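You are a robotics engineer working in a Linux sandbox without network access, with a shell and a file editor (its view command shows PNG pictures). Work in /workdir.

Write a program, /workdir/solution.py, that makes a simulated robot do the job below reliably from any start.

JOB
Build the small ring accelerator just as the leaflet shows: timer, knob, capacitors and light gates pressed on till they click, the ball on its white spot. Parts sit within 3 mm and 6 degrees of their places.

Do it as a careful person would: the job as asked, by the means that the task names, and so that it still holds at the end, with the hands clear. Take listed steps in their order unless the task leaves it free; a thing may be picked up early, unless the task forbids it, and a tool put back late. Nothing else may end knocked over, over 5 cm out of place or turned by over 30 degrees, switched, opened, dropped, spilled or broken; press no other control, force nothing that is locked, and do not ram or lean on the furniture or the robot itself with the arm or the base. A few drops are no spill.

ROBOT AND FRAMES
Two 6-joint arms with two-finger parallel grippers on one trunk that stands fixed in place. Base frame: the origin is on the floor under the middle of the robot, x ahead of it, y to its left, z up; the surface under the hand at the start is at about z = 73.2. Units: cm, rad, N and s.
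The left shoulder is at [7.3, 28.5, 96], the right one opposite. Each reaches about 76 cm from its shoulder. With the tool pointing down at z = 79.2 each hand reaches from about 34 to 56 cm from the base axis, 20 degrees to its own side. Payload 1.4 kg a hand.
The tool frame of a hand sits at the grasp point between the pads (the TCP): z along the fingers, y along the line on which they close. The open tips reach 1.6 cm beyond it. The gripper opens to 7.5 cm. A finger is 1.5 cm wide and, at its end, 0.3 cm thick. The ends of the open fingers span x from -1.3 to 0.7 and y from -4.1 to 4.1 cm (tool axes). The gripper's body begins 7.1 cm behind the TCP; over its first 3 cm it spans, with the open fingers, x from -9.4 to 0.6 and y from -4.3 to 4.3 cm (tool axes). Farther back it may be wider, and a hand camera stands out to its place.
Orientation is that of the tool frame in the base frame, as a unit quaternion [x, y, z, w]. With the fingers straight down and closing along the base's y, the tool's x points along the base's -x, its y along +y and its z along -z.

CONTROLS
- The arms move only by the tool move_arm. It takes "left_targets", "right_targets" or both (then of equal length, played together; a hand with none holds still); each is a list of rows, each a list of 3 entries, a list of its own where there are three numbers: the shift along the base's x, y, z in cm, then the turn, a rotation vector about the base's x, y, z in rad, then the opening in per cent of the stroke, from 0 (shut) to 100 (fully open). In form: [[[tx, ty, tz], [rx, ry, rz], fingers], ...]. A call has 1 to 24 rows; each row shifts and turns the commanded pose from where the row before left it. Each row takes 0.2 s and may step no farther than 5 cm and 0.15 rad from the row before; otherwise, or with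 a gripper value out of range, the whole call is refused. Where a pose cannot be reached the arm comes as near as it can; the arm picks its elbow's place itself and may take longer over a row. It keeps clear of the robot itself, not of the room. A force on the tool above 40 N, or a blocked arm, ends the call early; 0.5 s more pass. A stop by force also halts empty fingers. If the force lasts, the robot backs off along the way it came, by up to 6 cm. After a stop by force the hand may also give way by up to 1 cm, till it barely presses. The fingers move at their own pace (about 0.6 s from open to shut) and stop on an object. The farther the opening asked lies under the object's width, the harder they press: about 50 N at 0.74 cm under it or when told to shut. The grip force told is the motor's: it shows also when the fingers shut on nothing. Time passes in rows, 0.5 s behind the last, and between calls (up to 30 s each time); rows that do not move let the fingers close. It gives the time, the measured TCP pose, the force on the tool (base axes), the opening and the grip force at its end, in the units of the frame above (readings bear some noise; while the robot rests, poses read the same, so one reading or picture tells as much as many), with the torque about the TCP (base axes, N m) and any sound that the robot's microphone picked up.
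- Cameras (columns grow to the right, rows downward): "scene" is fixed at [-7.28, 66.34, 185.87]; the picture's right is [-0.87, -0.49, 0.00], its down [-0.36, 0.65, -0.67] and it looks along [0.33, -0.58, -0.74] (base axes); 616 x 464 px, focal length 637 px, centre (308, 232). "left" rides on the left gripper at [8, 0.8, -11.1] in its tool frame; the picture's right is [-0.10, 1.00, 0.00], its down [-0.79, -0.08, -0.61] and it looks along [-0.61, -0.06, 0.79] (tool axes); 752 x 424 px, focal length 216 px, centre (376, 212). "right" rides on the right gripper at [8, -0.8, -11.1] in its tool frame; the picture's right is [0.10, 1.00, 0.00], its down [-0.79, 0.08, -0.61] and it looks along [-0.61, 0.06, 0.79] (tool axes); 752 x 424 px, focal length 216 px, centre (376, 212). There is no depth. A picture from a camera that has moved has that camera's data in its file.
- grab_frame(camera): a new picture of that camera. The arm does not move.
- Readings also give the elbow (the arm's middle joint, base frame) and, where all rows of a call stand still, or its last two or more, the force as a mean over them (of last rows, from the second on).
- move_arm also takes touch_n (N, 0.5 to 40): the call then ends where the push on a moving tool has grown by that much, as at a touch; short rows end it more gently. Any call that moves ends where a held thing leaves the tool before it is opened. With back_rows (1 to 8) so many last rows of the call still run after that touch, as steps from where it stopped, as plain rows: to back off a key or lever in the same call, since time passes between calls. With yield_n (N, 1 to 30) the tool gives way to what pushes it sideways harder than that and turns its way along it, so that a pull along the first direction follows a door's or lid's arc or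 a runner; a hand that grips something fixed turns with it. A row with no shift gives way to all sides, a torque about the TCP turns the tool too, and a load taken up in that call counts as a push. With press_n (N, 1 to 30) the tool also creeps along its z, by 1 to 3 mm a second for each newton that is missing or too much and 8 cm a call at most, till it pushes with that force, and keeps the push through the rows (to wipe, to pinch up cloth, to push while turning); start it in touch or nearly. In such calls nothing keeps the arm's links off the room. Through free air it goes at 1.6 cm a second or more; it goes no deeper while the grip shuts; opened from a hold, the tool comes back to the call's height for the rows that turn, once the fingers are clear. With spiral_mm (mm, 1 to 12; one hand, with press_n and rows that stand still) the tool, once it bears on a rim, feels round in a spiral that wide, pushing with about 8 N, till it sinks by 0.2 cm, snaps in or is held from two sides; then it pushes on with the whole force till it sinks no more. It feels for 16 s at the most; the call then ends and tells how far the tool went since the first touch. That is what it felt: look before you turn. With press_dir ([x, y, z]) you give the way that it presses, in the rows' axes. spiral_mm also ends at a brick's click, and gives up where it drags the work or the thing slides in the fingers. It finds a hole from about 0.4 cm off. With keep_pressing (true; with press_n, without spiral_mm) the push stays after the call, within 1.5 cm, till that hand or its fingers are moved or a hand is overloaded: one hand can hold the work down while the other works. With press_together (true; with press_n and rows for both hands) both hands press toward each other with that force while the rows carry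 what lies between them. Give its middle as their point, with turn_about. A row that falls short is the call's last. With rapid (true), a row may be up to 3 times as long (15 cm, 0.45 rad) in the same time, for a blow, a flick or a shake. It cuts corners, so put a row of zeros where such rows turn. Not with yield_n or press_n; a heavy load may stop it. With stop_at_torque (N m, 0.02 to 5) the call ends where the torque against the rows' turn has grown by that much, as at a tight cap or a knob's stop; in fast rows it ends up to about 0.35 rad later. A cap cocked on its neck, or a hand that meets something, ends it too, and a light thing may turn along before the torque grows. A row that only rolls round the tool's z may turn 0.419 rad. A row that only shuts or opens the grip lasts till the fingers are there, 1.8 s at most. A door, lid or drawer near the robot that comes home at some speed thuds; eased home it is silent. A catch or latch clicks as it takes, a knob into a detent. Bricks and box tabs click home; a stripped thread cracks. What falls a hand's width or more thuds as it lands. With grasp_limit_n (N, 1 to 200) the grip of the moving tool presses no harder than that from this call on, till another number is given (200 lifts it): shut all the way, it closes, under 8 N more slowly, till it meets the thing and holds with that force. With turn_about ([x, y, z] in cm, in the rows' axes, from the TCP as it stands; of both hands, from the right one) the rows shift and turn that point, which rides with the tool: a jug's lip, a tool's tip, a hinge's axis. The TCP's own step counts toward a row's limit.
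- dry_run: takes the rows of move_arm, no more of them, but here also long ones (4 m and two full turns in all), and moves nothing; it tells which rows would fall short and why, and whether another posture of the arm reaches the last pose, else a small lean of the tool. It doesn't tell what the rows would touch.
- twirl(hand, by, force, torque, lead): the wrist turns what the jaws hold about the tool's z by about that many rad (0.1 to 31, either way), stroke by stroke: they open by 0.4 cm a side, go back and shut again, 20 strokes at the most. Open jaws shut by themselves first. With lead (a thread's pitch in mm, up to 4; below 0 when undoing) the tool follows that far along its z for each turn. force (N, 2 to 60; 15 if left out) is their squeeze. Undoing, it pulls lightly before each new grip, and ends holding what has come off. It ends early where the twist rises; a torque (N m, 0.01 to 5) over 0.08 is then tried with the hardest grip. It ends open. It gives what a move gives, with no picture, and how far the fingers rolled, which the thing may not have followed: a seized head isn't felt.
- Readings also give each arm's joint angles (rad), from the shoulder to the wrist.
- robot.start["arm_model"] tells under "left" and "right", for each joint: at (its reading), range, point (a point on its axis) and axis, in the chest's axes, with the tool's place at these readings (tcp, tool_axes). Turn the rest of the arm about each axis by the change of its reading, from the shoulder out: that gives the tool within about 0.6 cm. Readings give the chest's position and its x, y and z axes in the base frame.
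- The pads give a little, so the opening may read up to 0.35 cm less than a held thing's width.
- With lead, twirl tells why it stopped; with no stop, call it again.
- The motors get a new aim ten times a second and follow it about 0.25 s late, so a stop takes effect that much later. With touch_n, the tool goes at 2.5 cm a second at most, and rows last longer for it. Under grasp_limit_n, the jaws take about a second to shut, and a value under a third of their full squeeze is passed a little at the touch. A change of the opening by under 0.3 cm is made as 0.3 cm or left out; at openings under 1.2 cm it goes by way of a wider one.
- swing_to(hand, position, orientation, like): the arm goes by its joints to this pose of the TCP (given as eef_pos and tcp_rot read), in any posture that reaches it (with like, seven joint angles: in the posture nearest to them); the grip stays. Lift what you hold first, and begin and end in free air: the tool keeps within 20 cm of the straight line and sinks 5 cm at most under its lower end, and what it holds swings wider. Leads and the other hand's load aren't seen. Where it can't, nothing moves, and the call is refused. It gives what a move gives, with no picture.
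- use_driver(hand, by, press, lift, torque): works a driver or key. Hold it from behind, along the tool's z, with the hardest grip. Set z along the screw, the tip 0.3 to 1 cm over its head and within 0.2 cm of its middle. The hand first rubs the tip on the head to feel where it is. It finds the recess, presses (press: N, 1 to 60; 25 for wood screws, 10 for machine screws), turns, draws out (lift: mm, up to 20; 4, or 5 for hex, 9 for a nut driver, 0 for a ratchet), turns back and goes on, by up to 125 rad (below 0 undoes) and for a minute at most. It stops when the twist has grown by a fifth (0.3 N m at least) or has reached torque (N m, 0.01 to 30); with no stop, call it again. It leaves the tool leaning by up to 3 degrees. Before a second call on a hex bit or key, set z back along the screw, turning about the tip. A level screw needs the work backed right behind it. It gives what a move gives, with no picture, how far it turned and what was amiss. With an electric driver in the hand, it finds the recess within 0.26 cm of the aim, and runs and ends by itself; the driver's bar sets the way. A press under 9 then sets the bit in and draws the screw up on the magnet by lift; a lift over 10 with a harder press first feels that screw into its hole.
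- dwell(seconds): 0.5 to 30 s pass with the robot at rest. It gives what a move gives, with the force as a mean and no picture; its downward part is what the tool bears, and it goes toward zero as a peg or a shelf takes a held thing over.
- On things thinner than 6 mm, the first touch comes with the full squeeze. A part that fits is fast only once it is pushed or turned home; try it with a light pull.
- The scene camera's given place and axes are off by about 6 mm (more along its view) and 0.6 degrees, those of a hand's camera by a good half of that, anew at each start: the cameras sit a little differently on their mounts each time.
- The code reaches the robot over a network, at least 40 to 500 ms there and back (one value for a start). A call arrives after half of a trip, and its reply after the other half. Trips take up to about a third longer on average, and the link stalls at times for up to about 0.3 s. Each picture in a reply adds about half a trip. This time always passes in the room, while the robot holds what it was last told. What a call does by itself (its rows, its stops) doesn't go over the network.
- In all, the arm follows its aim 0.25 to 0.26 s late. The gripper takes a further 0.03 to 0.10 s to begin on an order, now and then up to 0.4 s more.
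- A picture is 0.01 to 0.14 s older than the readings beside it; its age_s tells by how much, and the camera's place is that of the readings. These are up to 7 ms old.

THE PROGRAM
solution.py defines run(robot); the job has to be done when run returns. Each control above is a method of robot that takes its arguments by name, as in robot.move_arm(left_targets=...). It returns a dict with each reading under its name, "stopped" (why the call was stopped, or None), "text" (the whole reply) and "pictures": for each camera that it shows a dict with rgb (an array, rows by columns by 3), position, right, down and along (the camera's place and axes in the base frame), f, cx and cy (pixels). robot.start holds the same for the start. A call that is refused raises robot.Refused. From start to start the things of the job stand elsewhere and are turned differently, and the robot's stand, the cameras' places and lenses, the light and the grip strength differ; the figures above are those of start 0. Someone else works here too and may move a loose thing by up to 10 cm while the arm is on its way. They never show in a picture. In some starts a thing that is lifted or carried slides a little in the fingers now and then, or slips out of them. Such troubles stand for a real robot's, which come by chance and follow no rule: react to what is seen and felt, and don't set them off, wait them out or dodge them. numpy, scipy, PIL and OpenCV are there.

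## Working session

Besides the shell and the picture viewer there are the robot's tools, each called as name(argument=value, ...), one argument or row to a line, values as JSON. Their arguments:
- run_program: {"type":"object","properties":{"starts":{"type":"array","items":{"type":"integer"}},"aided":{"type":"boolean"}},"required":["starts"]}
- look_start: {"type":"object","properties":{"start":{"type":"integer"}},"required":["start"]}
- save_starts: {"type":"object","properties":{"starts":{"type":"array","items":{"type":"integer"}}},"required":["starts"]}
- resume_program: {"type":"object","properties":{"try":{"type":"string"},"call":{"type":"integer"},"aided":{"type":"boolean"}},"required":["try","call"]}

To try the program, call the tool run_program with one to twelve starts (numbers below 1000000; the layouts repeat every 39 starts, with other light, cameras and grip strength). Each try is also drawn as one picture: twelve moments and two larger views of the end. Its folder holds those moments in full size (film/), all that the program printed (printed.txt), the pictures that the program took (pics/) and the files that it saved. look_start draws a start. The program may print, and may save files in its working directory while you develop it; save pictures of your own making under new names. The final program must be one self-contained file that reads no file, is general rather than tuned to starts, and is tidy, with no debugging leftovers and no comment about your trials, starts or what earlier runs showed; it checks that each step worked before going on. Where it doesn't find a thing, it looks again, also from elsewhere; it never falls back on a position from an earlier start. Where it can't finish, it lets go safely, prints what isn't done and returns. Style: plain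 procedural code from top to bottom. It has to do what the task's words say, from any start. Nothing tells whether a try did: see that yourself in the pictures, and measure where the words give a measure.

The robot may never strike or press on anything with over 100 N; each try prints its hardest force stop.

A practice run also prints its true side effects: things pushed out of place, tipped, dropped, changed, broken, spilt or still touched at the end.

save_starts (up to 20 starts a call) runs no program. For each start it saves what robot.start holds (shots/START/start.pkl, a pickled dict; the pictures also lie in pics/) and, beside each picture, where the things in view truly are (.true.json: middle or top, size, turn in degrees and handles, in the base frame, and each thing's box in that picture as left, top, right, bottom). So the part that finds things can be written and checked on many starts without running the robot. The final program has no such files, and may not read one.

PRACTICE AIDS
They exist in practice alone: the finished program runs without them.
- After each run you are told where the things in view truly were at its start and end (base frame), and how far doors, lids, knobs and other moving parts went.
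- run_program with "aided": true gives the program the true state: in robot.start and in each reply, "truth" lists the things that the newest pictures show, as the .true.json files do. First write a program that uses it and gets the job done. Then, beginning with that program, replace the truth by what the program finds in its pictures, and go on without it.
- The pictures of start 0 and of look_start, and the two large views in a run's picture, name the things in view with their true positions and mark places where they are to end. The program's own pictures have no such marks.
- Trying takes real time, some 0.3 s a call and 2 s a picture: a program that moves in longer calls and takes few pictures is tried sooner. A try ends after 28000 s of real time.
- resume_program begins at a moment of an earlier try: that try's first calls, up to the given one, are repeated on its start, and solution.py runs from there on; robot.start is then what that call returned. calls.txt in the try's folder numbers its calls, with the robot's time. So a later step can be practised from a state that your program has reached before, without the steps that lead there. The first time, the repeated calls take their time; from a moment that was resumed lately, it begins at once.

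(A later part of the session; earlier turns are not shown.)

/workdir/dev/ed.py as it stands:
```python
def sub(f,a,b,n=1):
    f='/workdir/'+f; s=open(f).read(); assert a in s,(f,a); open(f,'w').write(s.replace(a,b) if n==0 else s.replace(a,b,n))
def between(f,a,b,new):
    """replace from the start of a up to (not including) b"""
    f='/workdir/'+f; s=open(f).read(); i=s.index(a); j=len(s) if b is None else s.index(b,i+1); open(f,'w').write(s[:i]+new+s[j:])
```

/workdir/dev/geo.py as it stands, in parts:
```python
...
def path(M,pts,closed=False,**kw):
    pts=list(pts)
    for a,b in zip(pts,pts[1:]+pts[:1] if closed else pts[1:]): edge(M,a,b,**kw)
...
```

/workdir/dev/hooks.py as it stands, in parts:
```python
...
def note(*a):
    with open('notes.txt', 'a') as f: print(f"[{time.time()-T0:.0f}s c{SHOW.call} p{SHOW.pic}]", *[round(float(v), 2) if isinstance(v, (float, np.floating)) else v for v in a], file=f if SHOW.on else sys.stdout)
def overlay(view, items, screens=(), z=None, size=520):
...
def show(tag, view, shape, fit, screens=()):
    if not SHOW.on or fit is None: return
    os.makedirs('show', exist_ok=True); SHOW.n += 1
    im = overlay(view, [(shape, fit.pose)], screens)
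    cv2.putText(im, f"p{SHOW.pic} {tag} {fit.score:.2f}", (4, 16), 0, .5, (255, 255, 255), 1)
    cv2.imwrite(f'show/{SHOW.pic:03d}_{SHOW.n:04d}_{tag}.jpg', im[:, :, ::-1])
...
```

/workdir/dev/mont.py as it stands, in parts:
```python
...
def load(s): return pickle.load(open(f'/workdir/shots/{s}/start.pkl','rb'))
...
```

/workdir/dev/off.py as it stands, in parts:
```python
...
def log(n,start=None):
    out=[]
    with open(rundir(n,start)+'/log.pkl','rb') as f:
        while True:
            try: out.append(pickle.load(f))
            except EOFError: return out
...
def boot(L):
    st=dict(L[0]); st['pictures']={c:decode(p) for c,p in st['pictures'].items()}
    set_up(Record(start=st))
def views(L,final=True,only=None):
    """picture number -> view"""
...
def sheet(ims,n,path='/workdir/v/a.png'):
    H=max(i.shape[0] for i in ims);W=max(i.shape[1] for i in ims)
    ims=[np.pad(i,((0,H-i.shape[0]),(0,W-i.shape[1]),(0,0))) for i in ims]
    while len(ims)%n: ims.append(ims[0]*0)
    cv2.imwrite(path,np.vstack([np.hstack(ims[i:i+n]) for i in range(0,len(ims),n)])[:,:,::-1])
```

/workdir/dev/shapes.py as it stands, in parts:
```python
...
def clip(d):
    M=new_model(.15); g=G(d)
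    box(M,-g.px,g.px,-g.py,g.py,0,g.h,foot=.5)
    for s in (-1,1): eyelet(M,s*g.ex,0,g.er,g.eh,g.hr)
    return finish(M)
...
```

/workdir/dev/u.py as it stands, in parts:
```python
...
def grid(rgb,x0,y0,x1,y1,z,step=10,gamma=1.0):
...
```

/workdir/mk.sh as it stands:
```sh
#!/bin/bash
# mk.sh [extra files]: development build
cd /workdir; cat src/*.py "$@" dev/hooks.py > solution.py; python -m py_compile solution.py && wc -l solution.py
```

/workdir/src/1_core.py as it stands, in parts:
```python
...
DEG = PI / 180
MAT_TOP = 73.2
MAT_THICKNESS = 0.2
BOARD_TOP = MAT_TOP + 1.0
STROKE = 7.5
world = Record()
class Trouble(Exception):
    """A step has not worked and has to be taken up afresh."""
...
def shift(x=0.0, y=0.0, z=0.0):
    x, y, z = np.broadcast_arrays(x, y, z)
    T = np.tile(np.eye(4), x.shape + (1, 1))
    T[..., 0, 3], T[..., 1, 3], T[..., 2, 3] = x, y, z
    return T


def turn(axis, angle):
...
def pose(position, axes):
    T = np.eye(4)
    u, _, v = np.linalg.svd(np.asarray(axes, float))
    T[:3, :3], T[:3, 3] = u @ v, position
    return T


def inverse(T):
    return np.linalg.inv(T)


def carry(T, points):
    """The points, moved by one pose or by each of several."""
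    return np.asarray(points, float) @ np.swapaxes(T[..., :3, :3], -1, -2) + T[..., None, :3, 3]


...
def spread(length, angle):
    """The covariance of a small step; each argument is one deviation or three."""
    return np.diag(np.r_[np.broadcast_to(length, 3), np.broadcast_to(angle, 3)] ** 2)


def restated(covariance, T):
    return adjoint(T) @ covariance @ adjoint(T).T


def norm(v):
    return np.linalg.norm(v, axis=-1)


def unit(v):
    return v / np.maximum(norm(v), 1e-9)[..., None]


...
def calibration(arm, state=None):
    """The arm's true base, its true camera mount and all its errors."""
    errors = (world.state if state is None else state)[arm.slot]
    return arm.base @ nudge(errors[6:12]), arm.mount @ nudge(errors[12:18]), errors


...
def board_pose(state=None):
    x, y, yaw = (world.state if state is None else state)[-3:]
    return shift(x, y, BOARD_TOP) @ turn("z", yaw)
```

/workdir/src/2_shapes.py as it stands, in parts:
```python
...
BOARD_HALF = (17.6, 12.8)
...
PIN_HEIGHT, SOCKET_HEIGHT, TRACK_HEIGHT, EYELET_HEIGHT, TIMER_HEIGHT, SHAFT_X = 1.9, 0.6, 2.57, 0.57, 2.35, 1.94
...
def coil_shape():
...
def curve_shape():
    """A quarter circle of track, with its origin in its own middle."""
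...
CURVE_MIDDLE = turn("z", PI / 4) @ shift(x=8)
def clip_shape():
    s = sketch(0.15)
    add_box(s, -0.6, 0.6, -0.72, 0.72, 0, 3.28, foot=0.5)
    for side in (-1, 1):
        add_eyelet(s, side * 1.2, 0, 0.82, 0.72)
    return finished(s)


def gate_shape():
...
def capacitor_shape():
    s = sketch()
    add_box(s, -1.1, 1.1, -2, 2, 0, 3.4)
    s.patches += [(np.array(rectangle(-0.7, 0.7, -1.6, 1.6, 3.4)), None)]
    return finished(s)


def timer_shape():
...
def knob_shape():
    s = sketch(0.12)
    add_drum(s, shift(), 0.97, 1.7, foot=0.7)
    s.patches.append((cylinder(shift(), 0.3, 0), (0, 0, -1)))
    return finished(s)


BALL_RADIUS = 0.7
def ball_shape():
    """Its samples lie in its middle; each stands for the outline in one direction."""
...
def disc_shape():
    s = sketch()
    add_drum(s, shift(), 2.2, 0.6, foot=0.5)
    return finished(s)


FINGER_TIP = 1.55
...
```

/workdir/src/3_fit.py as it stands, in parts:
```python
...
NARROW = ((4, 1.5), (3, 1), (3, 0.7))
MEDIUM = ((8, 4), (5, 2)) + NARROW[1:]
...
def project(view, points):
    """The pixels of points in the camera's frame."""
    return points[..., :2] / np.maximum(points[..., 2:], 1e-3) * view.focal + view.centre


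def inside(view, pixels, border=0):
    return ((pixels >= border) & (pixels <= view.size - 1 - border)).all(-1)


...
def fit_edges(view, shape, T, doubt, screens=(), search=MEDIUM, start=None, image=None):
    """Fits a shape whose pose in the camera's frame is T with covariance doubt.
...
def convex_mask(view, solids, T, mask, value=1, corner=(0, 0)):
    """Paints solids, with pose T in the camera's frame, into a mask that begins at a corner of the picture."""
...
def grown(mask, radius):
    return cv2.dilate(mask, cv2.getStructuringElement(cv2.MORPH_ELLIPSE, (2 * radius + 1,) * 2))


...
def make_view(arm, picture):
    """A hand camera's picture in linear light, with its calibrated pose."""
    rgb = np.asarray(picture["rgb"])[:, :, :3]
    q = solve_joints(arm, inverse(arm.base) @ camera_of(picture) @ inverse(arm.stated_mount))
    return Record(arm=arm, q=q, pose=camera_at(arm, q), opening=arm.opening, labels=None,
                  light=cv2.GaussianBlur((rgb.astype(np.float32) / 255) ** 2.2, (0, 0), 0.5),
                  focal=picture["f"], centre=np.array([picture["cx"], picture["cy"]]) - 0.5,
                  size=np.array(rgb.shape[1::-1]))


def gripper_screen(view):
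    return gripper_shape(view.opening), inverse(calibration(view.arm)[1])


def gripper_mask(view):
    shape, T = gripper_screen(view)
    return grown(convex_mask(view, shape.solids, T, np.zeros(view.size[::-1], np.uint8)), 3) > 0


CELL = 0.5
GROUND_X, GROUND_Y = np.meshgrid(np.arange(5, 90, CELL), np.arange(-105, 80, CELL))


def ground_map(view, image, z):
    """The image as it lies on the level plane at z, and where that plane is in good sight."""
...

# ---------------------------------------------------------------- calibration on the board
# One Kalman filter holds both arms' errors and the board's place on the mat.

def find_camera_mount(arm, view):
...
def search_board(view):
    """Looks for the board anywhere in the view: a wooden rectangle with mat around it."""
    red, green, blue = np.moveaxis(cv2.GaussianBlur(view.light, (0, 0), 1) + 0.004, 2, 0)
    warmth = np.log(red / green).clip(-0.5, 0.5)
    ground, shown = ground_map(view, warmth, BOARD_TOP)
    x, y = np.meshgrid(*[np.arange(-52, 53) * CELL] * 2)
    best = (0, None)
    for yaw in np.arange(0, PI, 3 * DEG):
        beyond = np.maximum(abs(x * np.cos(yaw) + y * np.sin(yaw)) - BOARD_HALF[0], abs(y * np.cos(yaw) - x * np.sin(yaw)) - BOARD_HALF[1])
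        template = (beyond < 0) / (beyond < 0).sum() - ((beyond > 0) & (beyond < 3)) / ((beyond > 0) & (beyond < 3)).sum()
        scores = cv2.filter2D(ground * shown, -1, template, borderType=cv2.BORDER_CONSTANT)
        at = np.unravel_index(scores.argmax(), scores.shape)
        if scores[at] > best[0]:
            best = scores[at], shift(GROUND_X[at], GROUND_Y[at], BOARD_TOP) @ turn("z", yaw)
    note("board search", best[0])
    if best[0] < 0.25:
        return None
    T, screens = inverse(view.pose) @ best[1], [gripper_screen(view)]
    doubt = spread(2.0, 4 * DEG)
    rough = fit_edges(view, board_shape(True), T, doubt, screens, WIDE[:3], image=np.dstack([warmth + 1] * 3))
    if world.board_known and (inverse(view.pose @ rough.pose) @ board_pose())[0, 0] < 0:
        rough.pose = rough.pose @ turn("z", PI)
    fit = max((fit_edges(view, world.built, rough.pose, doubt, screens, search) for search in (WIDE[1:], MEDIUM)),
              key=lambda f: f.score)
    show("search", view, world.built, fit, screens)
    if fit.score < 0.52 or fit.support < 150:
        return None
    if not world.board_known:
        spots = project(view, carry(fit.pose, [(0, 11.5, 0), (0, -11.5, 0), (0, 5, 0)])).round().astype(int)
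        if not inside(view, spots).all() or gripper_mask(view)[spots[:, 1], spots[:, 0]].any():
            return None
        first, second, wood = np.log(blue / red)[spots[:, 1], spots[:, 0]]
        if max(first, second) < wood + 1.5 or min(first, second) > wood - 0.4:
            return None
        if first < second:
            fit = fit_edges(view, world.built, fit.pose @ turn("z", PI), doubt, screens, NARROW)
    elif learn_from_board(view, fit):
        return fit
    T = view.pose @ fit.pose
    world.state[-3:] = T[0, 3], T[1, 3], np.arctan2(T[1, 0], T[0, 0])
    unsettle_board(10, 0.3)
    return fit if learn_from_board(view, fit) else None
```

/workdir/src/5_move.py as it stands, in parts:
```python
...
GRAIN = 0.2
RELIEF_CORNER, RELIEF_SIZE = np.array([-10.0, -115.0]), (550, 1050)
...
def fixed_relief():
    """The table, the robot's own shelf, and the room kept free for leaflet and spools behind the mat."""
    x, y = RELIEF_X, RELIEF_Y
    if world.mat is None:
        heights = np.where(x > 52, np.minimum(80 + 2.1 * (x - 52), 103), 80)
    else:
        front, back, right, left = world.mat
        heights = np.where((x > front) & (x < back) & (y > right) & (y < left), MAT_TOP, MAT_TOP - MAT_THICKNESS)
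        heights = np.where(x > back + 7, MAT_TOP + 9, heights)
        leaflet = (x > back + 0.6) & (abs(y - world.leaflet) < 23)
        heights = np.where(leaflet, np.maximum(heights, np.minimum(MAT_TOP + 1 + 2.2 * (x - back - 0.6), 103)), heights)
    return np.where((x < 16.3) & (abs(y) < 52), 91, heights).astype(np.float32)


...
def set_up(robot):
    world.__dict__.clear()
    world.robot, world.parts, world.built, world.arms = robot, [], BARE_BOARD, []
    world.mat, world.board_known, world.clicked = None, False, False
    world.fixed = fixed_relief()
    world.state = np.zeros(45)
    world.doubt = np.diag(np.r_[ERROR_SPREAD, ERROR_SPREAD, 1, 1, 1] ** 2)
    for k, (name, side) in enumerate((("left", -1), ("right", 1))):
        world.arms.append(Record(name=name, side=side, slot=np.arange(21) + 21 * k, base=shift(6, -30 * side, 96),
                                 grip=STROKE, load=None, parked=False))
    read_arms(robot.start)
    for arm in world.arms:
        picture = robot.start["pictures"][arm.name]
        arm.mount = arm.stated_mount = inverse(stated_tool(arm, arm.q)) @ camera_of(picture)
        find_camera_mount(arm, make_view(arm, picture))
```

View /workdir/v/a.png

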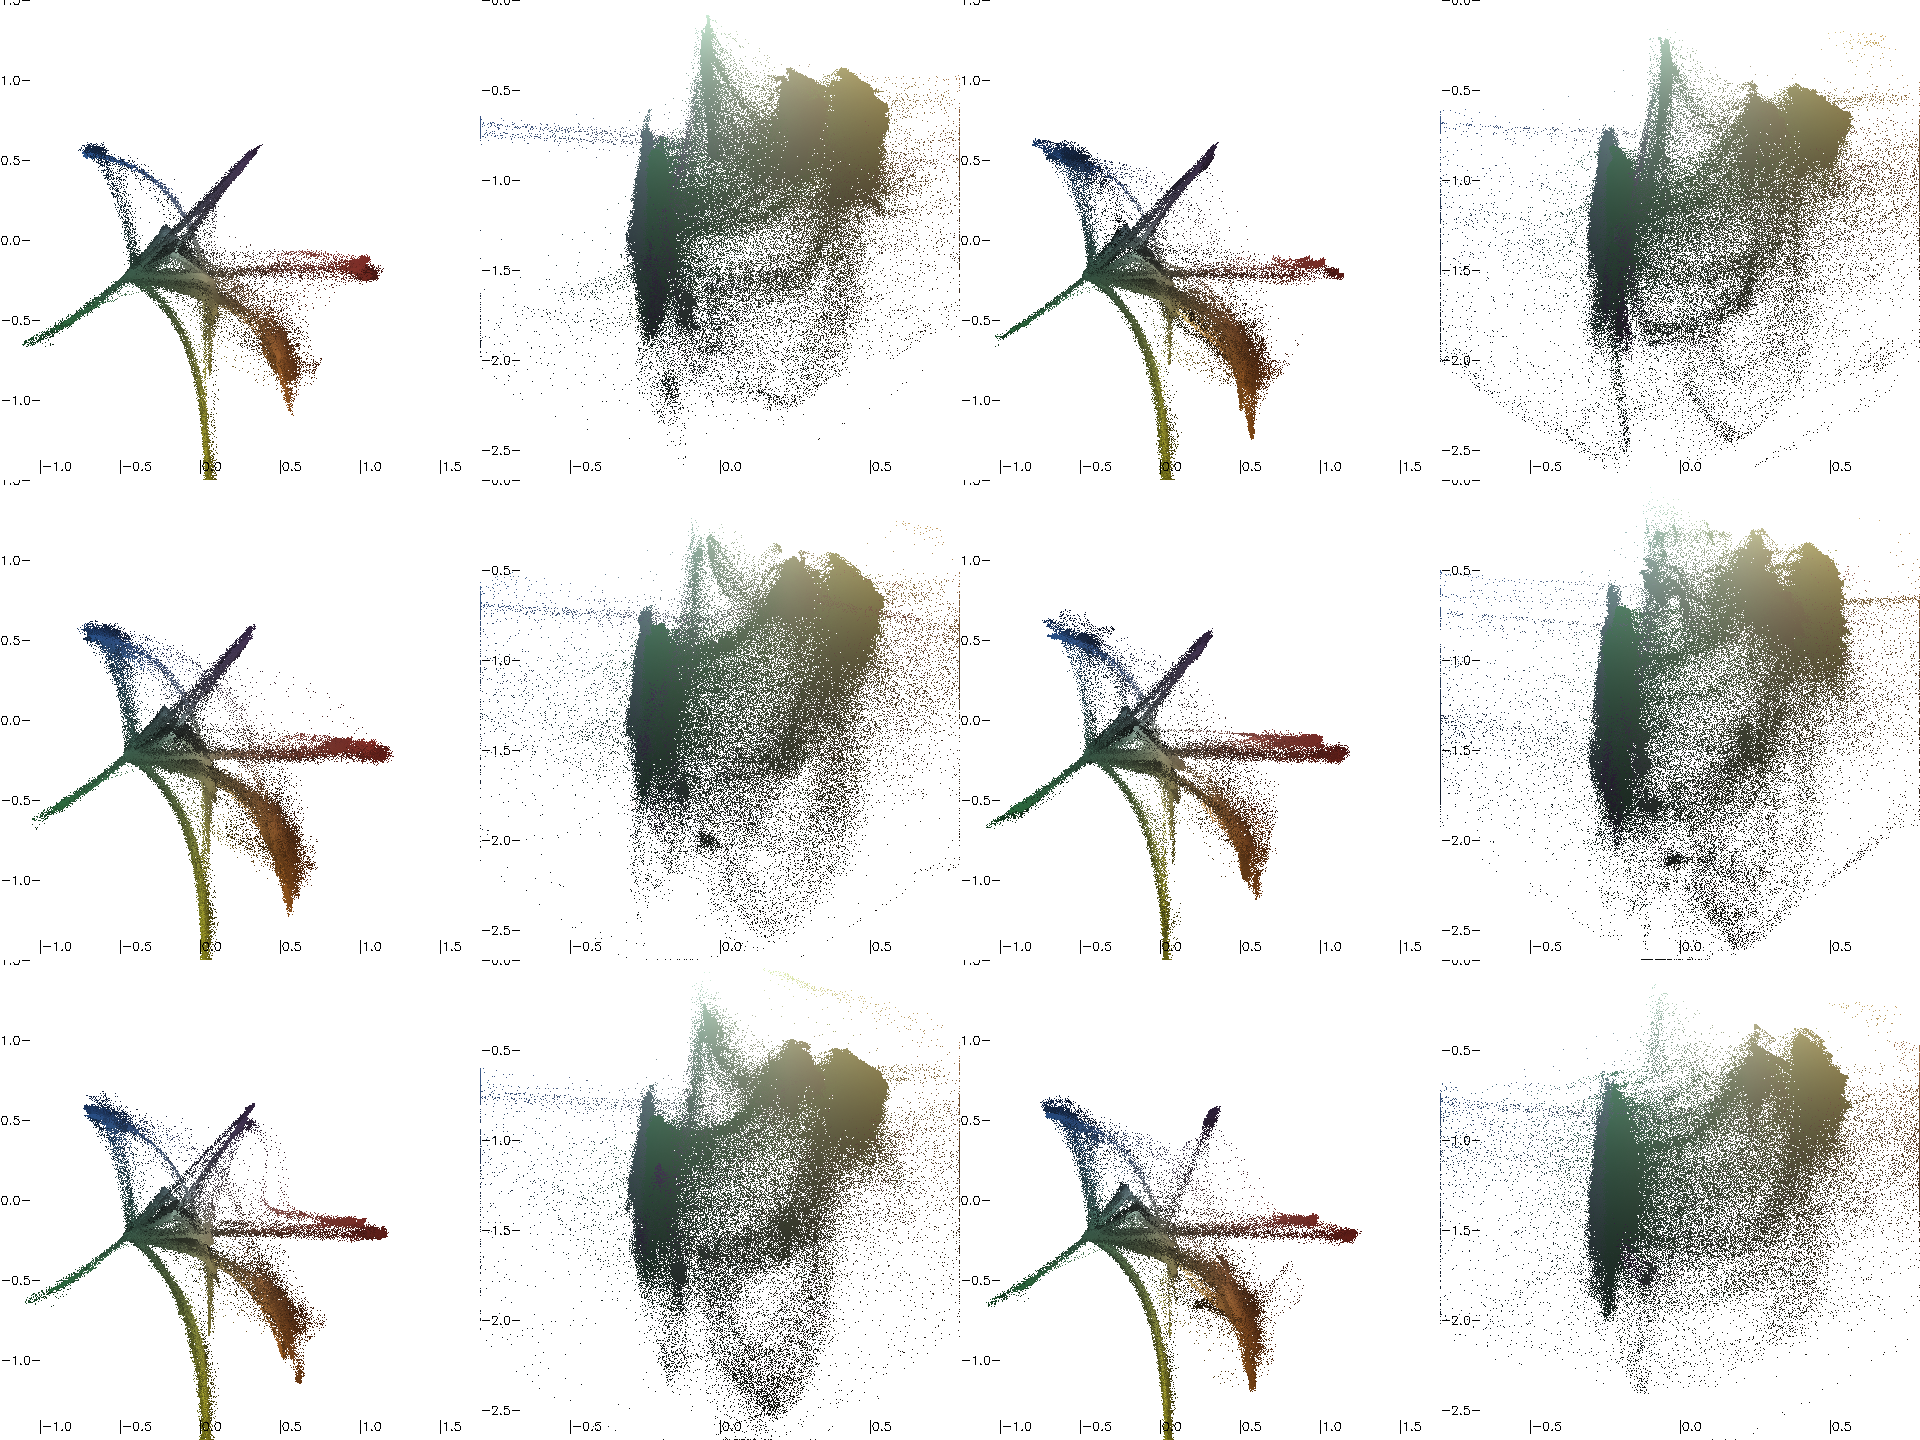

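```bash
cd /workdir; cat >> src/2_shapes.py <<'EOF'


# ---------------------------------------------------------------- the kit

def rest_pose(shape, middle, down):
    """How a shape comes to lie when it is laid with this direction down, its middle over the origin."""
    corners = np.concatenate(shape.solids)
    planes = ConvexHull(corners).equations
    down = unit(np.array(down, float))
    for _ in range(9):
        down = planes[(-(planes @ np.r_[middle, 1]) / np.maximum(planes[:, :3] @ down, 1e-9)).argmin(), :3]
    level = np.eye(3)[abs(down).argmin()]
    T = pose((0, 0, 0), [np.cross(np.cross(down, level), down), np.cross(level, down), -down]) @ shift(*-np.array(middle))
    return shift(z=-carry(T, corners)[:, 2].min()) @ T


def pinches(axis, width, spots, cost=0.0, frame=np.eye(4)):
    """Grasps across an axis at some spots, from all round it: tool pose, width and cost."""
    across = {"x": turn("z", PI / 2), "y": shift(), "z": turn("x", PI / 2)}[axis]
    return [(frame @ shift(*spot) @ across @ turn("x", flip) @ turn("y", angle) @ shift(0.25, 0, depth - FINGER_TIP), width, cost + extra)
            for spot in spots for flip in (0, PI) for angle in np.arange(0, 360, 10) * DEG
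            for depth, extra in ((0.9, 0), (0.45, 0.4))]


def make_kind(name, colour, shape, middle, grasps, places, turns=1, downs=((0, 0, -1),), engage=0.0, clicks=False):
    """A kind of part. It looks the same after so many turns about z, and goes home over the length engage."""
    others = [down for down in np.r_[np.eye(3), -np.eye(3)] if tuple(down) not in downs]
    tools, widths, costs = (np.array(column) for column in zip(*grasps)) if grasps else ([], [], [])
    return Record(name=name, colour=colour, shape=shape, middle=np.array(middle, float), places=places,
                  tools=tools, widths=widths, costs=costs, twins=turn("z", np.arange(turns) * 2 * PI / turns),
                  rests=[rest_pose(shape, middle, down) for down in [*downs, *others]], usual_rests=len(downs),
                  radius=norm(np.concatenate(shape.solids) - middle).max(), engage=engage, clicks=clicks)


def coil_kind(colour, yaw):
    grasps = (pinches("y", 4.6, [(0, 0, 2.9)]) + pinches("y", 3.2, [(-3.1, 0, 1.8), (3.1, 0, 1.8)], 1.5)
              + pinches("z", 4.6, [(0, 0, 2.6)], 1))
    return make_kind(colour + " coil", colour, coil_shape(), (0, -0.1, 2.0), grasps, [turn("z", yaw) @ shift(y=-8)], engage=PIN_HEIGHT)


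def curve_kind():
    grasps = []
    for angle, cost in ((0, 0), (-15, 0.7), (15, 0.7), (-30, 1.8), (30, 1.8)):
        frame = shift(x=-8) @ turn("z", angle * DEG) @ shift(x=8)
        grasps += pinches("x", 3.2, [(0, 0, 1.5)], cost, frame)
    places = [shift(x) @ turn("z", k * PI / 2) @ CURVE_MIDDLE for k, x in enumerate((5, -5, -5, 5))]
    return make_kind("track curve", "grey", curve_shape(), (-0.7, 0, 1.2), grasps + pinches("z", TRACK_HEIGHT, [(0, 0, 1.3)], 1),
                     places, engage=PIN_HEIGHT)


def ball_kind():
    kind = make_kind("ball", "pale", ball_shape(), (0, 0, 0), [], [shift(3.5, -8, 1.92 + BALL_RADIUS)], 24)
    kind.tools = np.array([turn("y", PI) @ shift(0.1, 0, depth - FINGER_TIP) for depth in (0.45, 0.3)])
    kind.widths, kind.costs = np.full(2, 2 * BALL_RADIUS), np.array([0, 0.3])
    kind.twins = np.concatenate([kind.twins @ turn("y", pitch * DEG) for pitch in range(-50, 31, 10)])
    kind.rests = [shift(z=BALL_RADIUS)]
    return kind


SIDEWAYS = ((1, 0, 0), (-1, 0, 0), (0, 0, -1))
TIMER = make_kind("timer", "purple", timer_shape(), (0, 0, 1.2),
                  pinches("y", 4, [(0, 0, 1.6)]) + pinches("y", 4, [(-1.5, 0, 1.6), (1.5, 0, 1.6)], 1)
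                  + pinches("x", 6.4, [(0, 0, 1.6)], 1) + pinches("z", TIMER_HEIGHT, [(-0.5, 0, 1.2)], 1),
                  [shift()], engage=SOCKET_HEIGHT, clicks=True)
CAPACITOR = make_kind("capacitor", "red", capacitor_shape(), (0, 0, 1.7),
                      pinches("y", 4, [(0, 0, 1.8)]) + pinches("y", 4, [(x, 0, z) for x in (-0.4, 0.4) for z in (1.8, 2.5)], 0.3)
                      + pinches("x", 2.2, [(0, 0, 2.2)]) + pinches("z", 3.4, [(0, 0, 1.7)], 0.3),
                      [shift(x=-7.6), shift(x=7.6)], 2, SIDEWAYS, SOCKET_HEIGHT, True)
KNOB = make_kind("knob", "pale", knob_shape(), (0, 0, 0.85), pinches("y", 1.94, [(0, 0, 1.1)]) + pinches("z", 1.7, [(0, 0, 0.85)], 1),
                 [shift(SHAFT_X, 0, TIMER_HEIGHT + 0.23)], 24, engage=1.2, clicks=True)
ORANGE_COIL, BLUE_COIL, CURVE, BALL = coil_kind("orange", 0), coil_kind("blue", PI), curve_kind(), ball_kind()
CLIP = make_kind("lock clip", "yellow", clip_shape(), (0, 0, 1.2),
                 pinches("x", 1.2, [(0, 0, 2.4)]) + pinches("y", 1.44, [(0, 0, 2.4)]) + pinches("x", 1.2, [(0, 0, 2.8)], 0.3)
                 + pinches("y", 1.44, [(0, 0, 2.85)], 0.3) + pinches("z", 3.28, [(0, 0, 1.64)], 1),
                 [shift(x, y, EYELET_HEIGHT) @ turn("z", 0 if y else PI / 2)
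                  for x, y in ((-5, -10.7), (5, -10.7), (-5, 10.7), (5, 10.7), (-15.7, 0), (15.7, 0))],
                 2, engage=PIN_HEIGHT - EYELET_HEIGHT)
GATE = make_kind("light gate", "dark", gate_shape(), (0, 0, 1.75),
                 pinches("y", 3.4, [(0, 0, 2.05)]) + pinches("y", 3.4, [(-0.25, 0, 2.05), (0.25, 0, 2.05)], 0.3)
                 + pinches("x", 1.3, [(0, 0, 2.2)]) + pinches("z", 1.42, [(0, 0, 2.07)], 1.5),
                 [shift(-3.5, -8, TRACK_HEIGHT), shift(3.5, 8, TRACK_HEIGHT)], 2, SIDEWAYS, 0.55, True)
DISC = make_kind("green disc", "lime", disc_shape(), (0, 0, 0.3), [], [], 24)
STEPS = [TIMER, CAPACITOR, KNOB, BLUE_COIL, ORANGE_COIL, CURVE, CLIP, GATE, BALL]
EOF
cat > src/4_find.py <<'EOF'


# ---------------------------------------------------------------- finding things by colour
# A colour is three ranges: of log(red / green), of log(blue / green) and of log brightness,
# after the picture has been balanced on the mat.

MAT_COLOUR = np.array([68, 90, 77]) / 255
COLOURS = {"mat": ((-0.55, -0.15), (-0.35, -0.04), (-2.4, 0)), "lime": ((-2, -0.55), (-2, -0.25), (-2, 1)),
           "blue": ((-2, -0.2), (0.24, 2), (-3, 1)), "purple": ((0.08, 1), (0.22, 2), (-3, 1)),
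           "red": ((0.5, 3), (-0.34, 0.3), (-3, 1)), "orange": ((0.38, 1.1), (-3, -0.42), (-3, 1)),
           "yellow": ((-0.12, 0.34), (-3, -0.66), (-3, 1)), "grey": ((-0.2, 0.04), (0.02, 0.25), (-2.2, -0.3)),
           "dark": ((-0.15, 0.2), (-0.13, 0.25), (-5, -1.3)), "pale": ((-0.13, 0.075), (-0.08, 0.09), (-0.95, 1)),
           "table": ((0.07, 0.3), (-0.27, -0.06), (-1.2, 1))}


def colour_mask(view, colour):
    if view.shades is None:
        logs = np.log(cv2.GaussianBlur(view.light, (0, 0), 0.6) + 0.002) / 2.2
        red, green, blue = np.moveaxis(logs, 2, 0)
        mat = (abs(green - red - 0.3) < 0.15) & (abs(green - blue - 0.17) < 0.12)
        if mat.sum() > 6000:
            view.arm.balance = (np.log(MAT_COLOUR) - np.median(logs[mat][::7], 0)).astype(np.float32)
        logs += view.arm.balance
        view.shades = np.dstack([logs[..., 0] - logs[..., 1], logs[..., 2] - logs[..., 1], logs.max(2)])
    return cv2.inRange(view.shades, *np.transpose(COLOURS[colour]).astype(np.float32)) > 0


def seen_share(views, colour):
    """For each cell of the table, the share of the views that show this colour there."""
    maps = [ground_map(view, colour_mask(view, colour).astype(np.uint8), MAT_TOP) for view in views]
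    return (sum(found * shown.astype(int) for found, shown in maps) / np.maximum(sum(shown.astype(int) for _, shown in maps), 1)).astype(np.float32)


def find_mat(views):
    """The front, back, right and left edge of the mat."""
    green = (seen_share(views, "mat") > 0.5).astype(np.uint8)
    raster = cv2.morphologyEx(green, cv2.MORPH_OPEN, np.ones((3, 3)))
    xs, ys = GROUND_X[0, raster.sum(0) * CELL > 12], GROUND_Y[raster.sum(1) * CELL > 8, 0]
    if len(xs) * CELL < 25 or len(ys) * CELL < 50:
        raise Trouble("the mat is not to be found")
    return xs.min() - CELL / 2, xs.max() + CELL / 2, ys.min() - CELL / 2, ys.max() + CELL / 2


def find_fixtures(views):
    """The foot of the leaflet and the middles of the spools on either side of it."""
    behind = (GROUND_X > world.mat[1] - 2) & (GROUND_X < world.mat[1] + 24)
    white, table = seen_share(views, "pale"), seen_share(views, "table")

    def foot(x, y):
        face, before = (x > 0) & (x < 3) & (abs(y) < 21), (x < 0) & (x > -3) & (abs(y) < 21)
        return balanced(face, before | ((x > -1) & (x < 2) & (abs(abs(y) - 22.5) < 1.5)))

    _, leaflet = best_place(white, foot, np.arange(-16, 17, 2) * DEG, behind & (GROUND_X < world.mat[1] + 14))
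    spools = []
    for side in (-1, 1):
        beside = behind & (side * (GROUND_Y - leaflet[1, 3]) > 28) & (GROUND_X > world.mat[1] + 9)
        beside &= (GROUND_Y > world.mat[2]) & (GROUND_Y < world.mat[3] + 5)
        spools.append(best_place(1 - table.clip(0, 0.5) * 2, lambda x, y: balanced(
            (x < 2) & (np.hypot(x, y) < 10), (x < 2) & (abs(np.hypot(x, y) - 11.5) < 1.5)), [0], beside)[1])
    return leaflet, spools


def on_mat(x, y, margin=0.0):
    front, back, right, left = world.mat
    return (x > front + margin) & (x < back - margin) & (y > right + margin) & (y < left - margin)


def ground_height(x, y):
    """The height of what lies under a part: the board, the mat or the bare table."""
    if (abs(carry(inverse(board_pose()), [(x, y, 0)])[0, :2]) < BOARD_HALF).all():
        return BOARD_TOP
    return MAT_TOP if on_mat(x, y, -0.5) else MAT_TOP - MAT_THICKNESS


def middle_of(kind, T):
    return carry(T, [kind.middle])[..., 0, :]


def resting_doubt(kind, T, length):
    """What is known of a part that lies on the table near this pose, as a covariance in its own frame."""
    x, y, z = middle_of(kind, T)
    level = on_mat(x, y, kind.radius) or not on_mat(x, y, -kind.radius)
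    tilt = (0.8 if level else 4) * DEG
    return restated(spread((length, length, 0.15 if level else 0.2), (tilt, tilt, 15 * DEG)), inverse(T) @ shift(x, y, z))


def silhouette(view, kind, T):
    """Where a part with pose T in the camera's frame shows its colour and where it does not, and their corner."""
    pixels = project(view, carry(T, np.concatenate(kind.shape.solids))).clip(-200, view.size + 200)
    rim = int(np.clip(0.45 * view.focal / middle_of(kind, T)[2], 3, 7))
    corner = np.floor(pixels.min(0)).astype(int) - rim - 1
    size = np.ceil(pixels.max(0)).astype(int) + rim + 2 - corner
    mask = convex_mask(view, kind.shape.solids, T, np.zeros(size[::-1], np.uint8), 1, corner)
    mask[(grown(mask, rim) > 0) & (mask == 0)] = 2
    for patch, normal in kind.shape.patches:
        if normal is None or (T[:3, :3] @ normal) @ carry(T, patch)[0] < 0:
            convex_mask(view, [patch], T, mask, 0 if normal is None else 2, corner)
    return (mask == 1).astype(np.float32), (mask == 2).astype(np.float32), corner


def evidence_of(view, colour, unknown):
    """1 where the picture shows the colour, 0 where it does not, and in between where it cannot tell."""
    return np.where(unknown, 0.45, colour_mask(view, colour)).astype(np.float32)


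def likeness(view, kind, T, evidence, reach):
    """How well a part's silhouette fits the colour when it may slide by some pixels, and by which it slides."""
    if middle_of(kind, T)[2] < 4:
        return 0.0, np.zeros(2)
    body, rim, corner = silhouette(view, kind, T)
    window = cv2.warpAffine(evidence, np.c_[np.eye(2), reach - corner].astype(float), np.add(body.shape[::-1], 2 * reach).tolist(),
                            flags=cv2.INTER_NEAREST, borderValue=0.45)
    extra = cv2.matchTemplate((window == 1).astype(np.float32), rim, cv2.TM_CCORR)
    scores = cv2.matchTemplate(window, body, cv2.TM_CCORR) / (body.sum() + extra + 1)
    return float(scores.max()), np.array(np.unravel_index(scores.argmax(), scores.shape))[::-1] - reach


def point_under(view, pixel, z):
    ray = view.pose[:3, :3] @ np.r_[(pixel - view.centre) / view.focal, 1]
    return view.pose[:3, 3] + ray * (z - view.pose[2, 3]) / min(ray[2], -1e-3)


def slid(view, kind, T, pixels):
    """The pose, moved along the table so that it shows so many pixels away."""
    middle = middle_of(kind, T)
    there = point_under(view, project(view, carry(inverse(view.pose), [middle]))[0] + pixels, middle[2])
    return shift(*(there - middle)) @ T


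def fit_resting(view, kind, T, evidence, screens):
    """Fits a part that lies about near pose T: its pose, the covariance, and how well colour and edges agree."""
    back, doubt = inverse(view.pose), resting_doubt(kind, T, 1.0)
    fit = fit_edges(view, kind.shape, back @ T, doubt, screens, NARROW if kind.radius < 3 else MEDIUM[1:])
    match = likeness(view, kind, fit.pose, evidence, 1)[0]
    return Record(pose=view.pose @ fit.pose, doubt=np.linalg.inv(np.linalg.inv(doubt) + fit.information),
                  match=match, score=match + 0.3 * fit.score)


def search_part(view, kind, evidence, pixel, reach, screens):
    """The best of all ways in which a part may lie near a pixel."""
    back, found = inverse(view.pose), []
    yaws = np.arange(0, 360 if len(kind.twins) < 3 else 1, 12) * DEG
    for rests in (kind.rests[:kind.usual_rests], kind.rests[kind.usual_rests:]):
        tries = []
        for rest in rests:
            x, y, _ = point_under(view, pixel, MAT_TOP + middle_of(kind, rest)[2])
            upright = abs(rest[2, 2]) > 0.9
            for yaw in yaws if upright else np.arange(0, 360, 12) * DEG:
                T = shift(x, y, ground_height(x, y)) @ turn("z", yaw) @ rest
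                match, pixels = likeness(view, kind, back @ T, evidence, reach)
                tries.append((match, slid(view, kind, T, pixels)))
        fits = [fit_resting(view, kind, T, evidence, screens) for match, T in sorted(tries, key=lambda t: -t[0])[:6] if match > 0.35]
        for fit in fits:
            fit.score -= 0.08 * bool(found)
        found += fits
        if found and max(fit.match for fit in found) > 0.72:
            break
    return max(found, key=lambda fit: fit.score, default=None)


def screens_of(view, part=None, before=99.0):
    """The gripper, what is built, and the loose parts other than this one that lie no farther than a distance."""
    back = inverse(view.pose)
    screens = [gripper_screen(view), (world.built, back @ board_pose())]
    for other in world.parts:
        if other is not part and other.pose is not None and norm(middle_of(other.kind, back @ other.pose)) < before:
            screens.append((other.kind.shape, back @ other.pose))
    if view.arm.load not in (None, part):
        screens.append((view.arm.load.kind.shape, inverse(calibration(view.arm)[1]) @ view.arm.in_hand))
    return screens


def covered(view, screens, bare_board=False):
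    """The pixels that these things cover, without the flat of the board unless that is asked for."""
    mask = np.zeros(view.size[::-1], np.uint8)
    for shape, T in screens:
        convex_mask(view, shape.solids[shape is world.built and not bare_board:], T, mask)
    return grown(mask, 2) > 0


def may_lie_at(x, y):
    """Whether a part can lie there, on the table before or between the fixtures."""
    front, back, right, left = world.mat
    cell = ((np.array([x, y]) - RELIEF_CORNER) / GRAIN).astype(int).clip(0, np.subtract(RELIEF_SIZE, 1))
    return front - 3 < x < back + 20 and right - 3.5 < y < left + 6 + 0.4 * (x - front) and (world.fixed[tuple(cell)] < 77 or x < back)


def sightings(view, kind, steepness, part=None):
    """Parts of a kind that the view shows apart from the known ones, at no flatter an angle than this."""
    screens = screens_of(view, part)
    unknown = covered(view, screens)
    evidence = evidence_of(view, kind.colour, unknown)
    count, _, boxes, centres = cv2.connectedComponentsWithStats(
        cv2.morphologyEx((evidence == 1).astype(np.uint8), cv2.MORPH_CLOSE, np.ones((3, 3))))
    found = []
    for (_, _, width, height, area), centre in zip(boxes[1:], centres[1:]):
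        spot = point_under(view, centre, MAT_TOP + 1)
        sight = spot - view.pose[:3, 3]
        scale = view.focal / (sight @ view.pose[:3, 2])
        if -unit(sight)[2] < steepness or scale < 9 * steepness - 1.5 or not may_lie_at(*spot[:2]):
            continue
        if 0.35 < area / (kind.radius * scale) ** 2 < 12:
            reach = int(max(0.3 * kind.radius * scale, max(width, height) / 2 - 0.4 * kind.radius * scale)) + 2
            fit = search_part(view, kind, evidence, centre, reach, screens[:1])
            if fit and fit.match > 0.5:
                show("seen_" + kind.colour, view, kind.shape, Record(pose=inverse(view.pose) @ fit.pose, score=fit.match))
                found.append(fit)
    return found


def agreement(views, kind, T):
    """How well the three best views bear out that a part lies there."""
    ranked = []
    for view in views:
        middle = middle_of(kind, inverse(view.pose) @ T)
        pixel = project(view, middle)
        if middle[2] > 4 and inside(view, pixel, 15) and not gripper_mask(view)[tuple(pixel[::-1].astype(int))]:
            ranked.append((norm(middle) ** 2 / (view.pose[2, 3] - MAT_TOP), view))
    matches = [likeness(view, kind, inverse(view.pose) @ T, evidence_of(view, kind.colour, gripper_mask(view)), 3)[0]
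               for _, view in sorted(ranked, key=lambda pair: pair[0])[:3]]
    return np.mean(matches + matches[:1]) if matches else 0.0


def note_print(view, part):
    """Weighs which end of a capacitor bears the print, which is its top, and turns its pose to suit."""
    T, red = inverse(view.pose) @ part.pose, colour_mask(view, "red")
    x, y = (grid.ravel() for grid in np.meshgrid(np.linspace(-0.55, 0.55, 9), np.linspace(-1.3, 1.3, 19)))
    for z, side in ((3.4, 1), (0, -1)):
        points = carry(T, np.c_[x, y, np.full(len(x), z)])
        pixels = project(view, points)
        facing = -side * unit(points.mean(0)) @ T[:3, 2]
        if facing > 0.3 and points[:, 2].min() > 3 and inside(view, pixels).all():
            u, v = pixels.round().astype(int).T
            if not covered(view, screens_of(view, part, norm(points.mean(0))))[v, u].any():
                part.top_known += side * np.clip((0.85 - red[v, u].mean()) / 0.15, -1, 1) * (facing * view.focal / points[0, 2] / 10) ** 2
    if part.top_known < 0:
        part.top_known *= -1
        flip = shift(z=3.4) @ turn("x", PI)
        part.pose, part.doubt = part.pose @ flip, restated(part.doubt, flip)


def collect(views, kind):
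    """Gives poses to those parts of a kind that have none, as far as the views show them."""
    for steepness, least in ((0.8, 0.72), (0.62, 0.68), (0.62, 0.55), (0.4, 0.55)):
        for view in views:
            missing = [part for part in world.parts if part.kind is kind and part.pose is None and part is not view.arm.load]
            if not missing:
                return
            fits = sightings(view, kind, steepness)
            for fit in fits:
                fit.match = agreement(views, kind, fit.pose)
                note("seen", kind.name, middle_of(kind, fit.pose), round(fit.score, 2), round(fit.match, 2))
            for part, fit in zip(missing, sorted((fit for fit in fits if fit.match > least), key=lambda fit: -fit.match)):
                if all(other.pose is None or norm(middle_of(other.kind, other.pose) - middle_of(kind, fit.pose)) > 1.5 for other in world.parts):
                    part.pose, part.doubt, part.top_known, part.match = fit.pose, fit.doubt, 0.0, fit.match
EOF
python - <<'EOF'
import sys; sys.path.insert(0,'dev')
from ed import *
sub('src/3_fit.py','opening=arm.opening, labels=None,','opening=arm.opening, shades=None,')
between('src/3_fit.py','''    x, y = np.meshgrid(*[np.arange(-52, 53)''','''    T, screens = inverse(view.pose) @ best[1]''','''
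    def plank(x, y):
        beyond = np.maximum(abs(x) - BOARD_HALF[0], abs(y) - BOARD_HALF[1])
        return balanced(beyond < 0, (beyond > 0) & (beyond < 3))

    score, place = best_place(ground * shown, plank, np.arange(0, PI, 3 * DEG), shown)
    note("board search", score)
    if score < 0.25:
        return None
''')
sub('src/3_fit.py','@ best[1], [','@ shift(z=BOARD_TOP) @ place, [')
between('src/3_fit.py','''        spots = project(view, carry(fit.pose, [(0, 11.5''','''            fit = fit_edges(view, world.built, fit.pose @ turn''','''        marks = project(view, carry(fit.pose, [(x, y, 0) for x in (-1.6, -0.8, 0, 0.8, 1.6) for y in (11.5, -11.5)]))
        u, v = marks.round().astype(int).clip(0, view.size - 1).T
        signs = (colour_mask(view, "blue")[v, u] * 1 - colour_mask(view, "orange")[v, u]) * inside(view, marks)
        vote = signs[::2].sum() - signs[1::2].sum()
        if abs(vote) < 3:
            return None
        if vote < 0:
''')
sub('src/3_fit.py','''    red, green, blue = np.moveaxis(cv2.GaussianBlur(view.light, (0, 0), 1) + 0.004, 2, 0)''','''    red, green, _ = np.moveaxis(cv2.GaussianBlur(view.light, (0, 0), 1) + 0.004, 2, 0)''')
sub('src/3_fit.py','''

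# ---------------------------------------------------------------- calibration on the board''','''

def balanced(inner, outer):
    return inner / inner.sum() - outer / outer.sum()


def best_place(ground, pattern, yaws, allowed):
    """The score and the pose at which a pattern, a function of x and y, best matches a ground map."""
    x, y = np.meshgrid(*[np.arange(-52, 53) * CELL] * 2)
    best = (-np.inf, None)
    for yaw in yaws:
        template = pattern(x * np.cos(yaw) + y * np.sin(yaw), y * np.cos(yaw) - x * np.sin(yaw))
        scores = np.where(allowed, cv2.filter2D(ground, -1, template, borderType=cv2.BORDER_CONSTANT), -1)
        at = np.unravel_index(scores.argmax(), scores.shape)
        if scores[at] > best[0]:
            best = scores[at], shift(GROUND_X[at], GROUND_Y[at]) @ turn("z", yaw)
    return best


# ---------------------------------------------------------------- calibration on the board''')
between('src/3_fit.py','def gripper_mask','CELL = 0.5','''def gripper_mask(view):
    if view.gripper is None:
        shape, T = gripper_screen(view)
        view.gripper = grown(convex_mask(view, shape.solids, T, np.zeros(view.size[::-1], np.uint8)), 3) > 0
    return view.gripper


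''')
sub('src/3_fit.py','shades=None,','shades=None, gripper=None,')
between('src/5_move.py','''        front, back, right, left = world.mat''','''    return np.where((x < 16.3)''','''        heights = np.where(on_mat(x, y), MAT_TOP, MAT_TOP - MAT_THICKNESS)
        for spool in world.spools:
            heights = np.where(np.hypot(x - spool[0, 3], y - spool[1, 3]) < 10.3, MAT_TOP + 8, heights)
        back, along, _ = np.moveaxis(carry(inverse(world.leaflet), np.dstack([x, y, 0 * x])), -1, 0)
        heights = np.where((back > -0.2) & (abs(along) < 21.8), np.minimum(MAT_TOP + 1.5 + 2.3 * back, 103), heights)
''')
sub('src/5_move.py',"and the room kept free for leaflet and spools behind the mat.","and the leaflet and spools or, till they are found, the room where they may be.")
sub('src/5_move.py','grip=STROKE, load=None,','grip=STROKE, load=None, balance=np.zeros(3, np.float32),')
EOF
cat > dev/t_none.py <<'EOF'


def run(robot): pass
EOF
./mk.sh dev/t_none.py; cat > dev/t.py <<'EOF'
from off import *
import time
NAMES={'track curve':'track curve','lock clip':'lock clip','running ball':'ball','light gate':'light gate','film capacitor':'capacitor','orange coil stage':'orange coil','blue coil stage':'blue coil'}
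S.note=lambda *a:None
ims=[]
for s in map(int,sys.argv[1:]):
    L=log(8,s); boot(L); V=list(views(L).values()); V=V[-8:]+V[:-8]; world.board_known=True; t=time.time()
    world.mat=find_mat(V); world.leaflet,world.spools=find_fixtures(V); world.fixed=fixed_relief()
    m=np.array(world.mat); print(s,m[[1,3]]-m[[0,2]],'leaf',world.leaflet[:2,3]-[m[1],m[2:].mean()],round(np.arctan2(world.leaflet[1,0],world.leaflet[0,0])/DEG),'spools',world.spools[0][:2,3]-m[[1,2]],world.spools[1][:2,3]-m[[1,3]],round(time.time()-t,1))
    world.parts=[Record(kind=k,pose=None) for k in STEPS+[DISC] for _ in k.places or [0]]
    tt=[]
    for k in [BLUE_COIL,ORANGE_COIL,TIMER,CAPACITOR,CURVE,CLIP,DISC,GATE,KNOB,BALL]:
        t=time.time(); collect(V,k); tt.append(round(time.time()-t,1))
    for p in world.parts:
        if p.kind is CAPACITOR and p.pose is not None:
            for v in V: note_print(v,p)
    b=[t for t in L[0]['truth'] if t['name']=='ring board'][0]; TB=shift(*b['centre'][:2],BOARD_TOP)@turn('z',b['yaw']*DEG)@inverse(board_pose())
    tr=[t for e in L for t in e.get('truth',[])]; out=[]
    for p in world.parts:
        if p.pose is None: out.append(p.kind.name[:5]+':MISSING'); continue
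        c=carry(TB@p.pose,[(lambda a:(a.min(0)+a.max(0))/2)(np.concatenate(p.kind.shape.solids))])[0]
        d=min([norm(np.array(t['centre'])-c) for t in tr if NAMES.get(t['name'])==p.kind.name]+[9])
        out.append(f"{p.kind.name[-5:]}:{p.match:.2f}/{d:.1f}/{p.pose[2,2]:.0f}"+(f"/{p.top_known:.1f}" if p.kind is CAPACITOR else ''))
    print('  ',' '.join(out),tt)
    row=[]
    for p in world.parts:
        if p.pose is None or p.kind in (CURVE,CLIP): continue
        def q(v):
            m=middle_of(p.kind,inverse(v.pose)@p.pose); px=project(v,m)
            return norm(m) if m[2]>4 and inside(v,px,15) and not gripper_mask(v)[int(px[1]),int(px[0])] else 999
        v=min(V,key=q); row.append(cv2.resize(overlay(v,[(p.kind.shape,inverse(v.pose)@p.pose)]),(170,170)))
    ims+=row+[row[0]*0]*(10-len(row))
sheet(ims,10)
EOF
cd dev; python t.py 0 5 6 7 8 15 16 19
```

```text
1426 solution.py
0 [38.5 98.5] leaf [ 1.25 -4.5 ] 0 spools [17.25 10.75] [18.25 -6.75] 0.8
   timer:0.80/9.0/1 citor:0.83/9.0/0/0.0 citor:0.81/0.5/0/1.6 knob:0.82/9.0/1  coil:0.67/0.9/1  coil:0.83/0.5/1 curve:0.90/0.3/1 curve:0.76/0.7/1 curve:0.75/0.2/1 curve:0.80/1.0/1  clip:0.88/0.2/1  clip:0.88/0.2/1  clip:0.82/0.2/1  clip:0.72/0.3/1  clip:0.68/0.3/1  clip:0.65/0.3/1  gate:0.78/0.2/0  gate:0.57/9.0/1 ball:0.60/0.4/1  disc:0.86/9.0/1 [0.5, 0.2, 0.4, 0.5, 1.8, 1.7, 0.2, 2.2, 0.4, 0.6]
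5 [39.  98.5] leaf [-0.25  2.5 ] 0 spools [16.75 10.25] [18.25 -7.75] 0.8
   timer:0.81/9.0/1 citor:0.89/0.3/0/1.0 citor:0.87/0.5/-0/1.4 knob:0.72/9.0/1  coil:0.61/1.4/1  coil:0.84/0.2/1 curve:0.79/0.2/1 curve:0.75/0.9/1 curve:0.94/0.2/1 curve:0.78/1.1/1  clip:0.92/0.2/1  clip:0.88/0.1/1  clip:0.89/0.2/1  clip:0.77/0.2/1  clip:0.83/0.2/1  clip:0.85/0.2/1 light:MISSING light:MISSING ball:0.63/0.4/1  disc:0.82/9.0/1 [5.9, 0.2, 0.1, 0.4, 4.1, 1.0, 0.2, 3.5, 0.2, 0.3]
6 [38.5 98.5] leaf [3.75 1.  ] -6 spools [16.75 10.75] [18.25 -6.75] 0.8
   timer:0.83/9.0/1 citor:0.89/9.0/-0/1.5 citor:0.88/0.3/0/0.5 knob:0.70/9.0/0  coil:0.68/0.4/1  coil:0.79/0.4/1 curve:0.89/0.2/1 curve:0.88/0.6/1 curve:0.95/0.2/1 curve:0.84/0.2/1  clip:0.80/0.3/1  clip:0.87/0.2/1  clip:0.86/0.2/1  clip:0.79/0.2/1  clip:0.91/0.3/1  clip:0.69/0.3/1  gate:0.83/0.2/-0  gate:0.67/0.2/0 ball:0.59/0.1/1  disc:0.83/9.0/1 [11.4, 1.0, 0.1, 0.4, 1.2, 0.8, 0.1, 2.5, 0.6, 0.5]
7 [38.  98.5] leaf [ 6.25 -2.5 ] 6 spools [17.25 10.25] [18.75 -6.75] 0.8
   timer:0.77/9.0/1 citor:0.88/9.0/-0/0.7 citor:0.85/0.2/0/2.1 knob:0.91/9.0/1  coil:0.73/0.6/1  coil:0.81/0.0/1 curve:0.88/0.5/1 curve:0.87/0.7/1 curve:0.93/0.2/1 curve:0.85/0.3/1  clip:0.91/0.4/1  clip:0.89/0.4/1  clip:0.84/0.4/1  clip:0.79/0.4/1  clip:0.81/0.4/1  clip:0.80/0.4/1  gate:0.71/0.2/-0  gate:0.68/0.3/-0 ball:0.60/0.5/1  disc:0.80/9.0/1 [1.5, 0.2, 0.7, 0.4, 1.0, 0.7, 0.2, 1.2, 0.2, 0.4]
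8 [38.5 98.5] leaf [4.75 2.  ] -6 spools [16.75 10.25] [18.25 -6.75] 0.8
   timer:0.76/9.0/1 citor:0.91/0.3/0/0.6 citor:0.84/9.0/0/1.5 knob:0.87/9.0/1  coil:0.62/0.3/1  coil:0.83/0.2/1 curve:0.78/0.7/1 curve:0.88/0.5/1 curve:0.90/0.3/1 curve:0.85/0.5/1  clip:0.87/0.2/1  clip:0.75/0.5/1  clip:0.89/0.1/1  clip:0.71/0.5/1  clip:0.71/0.4/1 lock :MISSING  gate:0.76/0.2/0  gate:0.75/0.2/0 ball:0.56/0.5/1  disc:0.83/9.0/1 [5.3, 0.2, 0.2, 0.4, 5.8, 1.3, 0.1, 1.3, 0.2, 0.4]
15 [38.5 99.5] leaf [5.25 2.5 ] -8 spools [17.25 10.75] [18.25 -7.75] 0.8
   timer:0.79/9.0/1 citor:0.88/9.0/0/1.6 citor:0.84/0.2/0/1.4 knob:0.85/9.0/1  coil:0.82/0.2/1  coil:0.71/0.1/1 curve:0.85/0.5/1 curve:0.94/0.3/1 curve:0.73/0.2/1 curve:0.87/0.3/1  clip:0.90/0.4/1  clip:0.74/0.3/1  clip:0.90/0.2/1  clip:0.88/0.3/1  clip:0.86/0.2/1  clip:0.57/0.4/1  gate:0.80/0.2/-0  gate:0.69/0.3/0 ball:MISSING  disc:0.85/9.0/1 [2.3, 0.9, 0.2, 0.4, 1.8, 2.4, 0.2, 0.9, 0.2, 0.9]
16 [38.  99.5] leaf [4.25 1.  ] 0 spools [17.25 10.75] [18.75 -7.75] 0.7
   timer:0.76/9.0/1 citor:0.91/9.0/-0/1.2 citor:0.81/9.0/-0/1.6 knob:0.84/9.0/1  coil:0.79/0.2/1  coil:0.79/0.5/1 curve:0.93/0.3/1 curve:0.81/1.0/1 curve:0.89/0.4/1 curve:0.90/0.3/1  clip:0.87/0.3/1  clip:0.85/0.2/1  clip:0.85/0.4/1  clip:0.80/0.6/1  clip:0.86/0.3/1  clip:0.76/0.5/1  gate:0.72/0.3/-0  gate:0.70/0.3/-0 ball:0.58/0.6/1  disc:0.83/9.0/1 [0.2, 0.2, 0.1, 0.4, 1.2, 0.7, 0.0, 0.6, 0.0, 0.5]
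19 [38.5 99. ] leaf [3.75 4.25] 0 spools [17.25 10.25] [18.25 -7.25] 0.9
   timer:0.73/9.0/1 citor:0.91/0.2/0/1.5 citor:0.88/0.7/0/0.3 knob:0.68/9.0/-0  coil:0.60/1.0/1  coil:0.79/0.1/1 curve:0.85/0.2/1 curve:0.88/0.5/1 curve:0.87/0.2/1 curve:0.86/0.4/1  clip:0.92/0.2/1  clip:0.91/0.2/1  clip:0.88/0.2/1  clip:0.84/0.1/1  clip:0.81/0.2/1  clip:0.82/0.3/1  gate:0.68/0.1/-0  gate:0.69/9.0/1 ball:0.55/0.1/1  disc:0.83/9.0/1 [5.1, 0.2, 0.5, 0.8, 1.3, 1.1, 0.4, 1.2, 2.1, 0.7]
```

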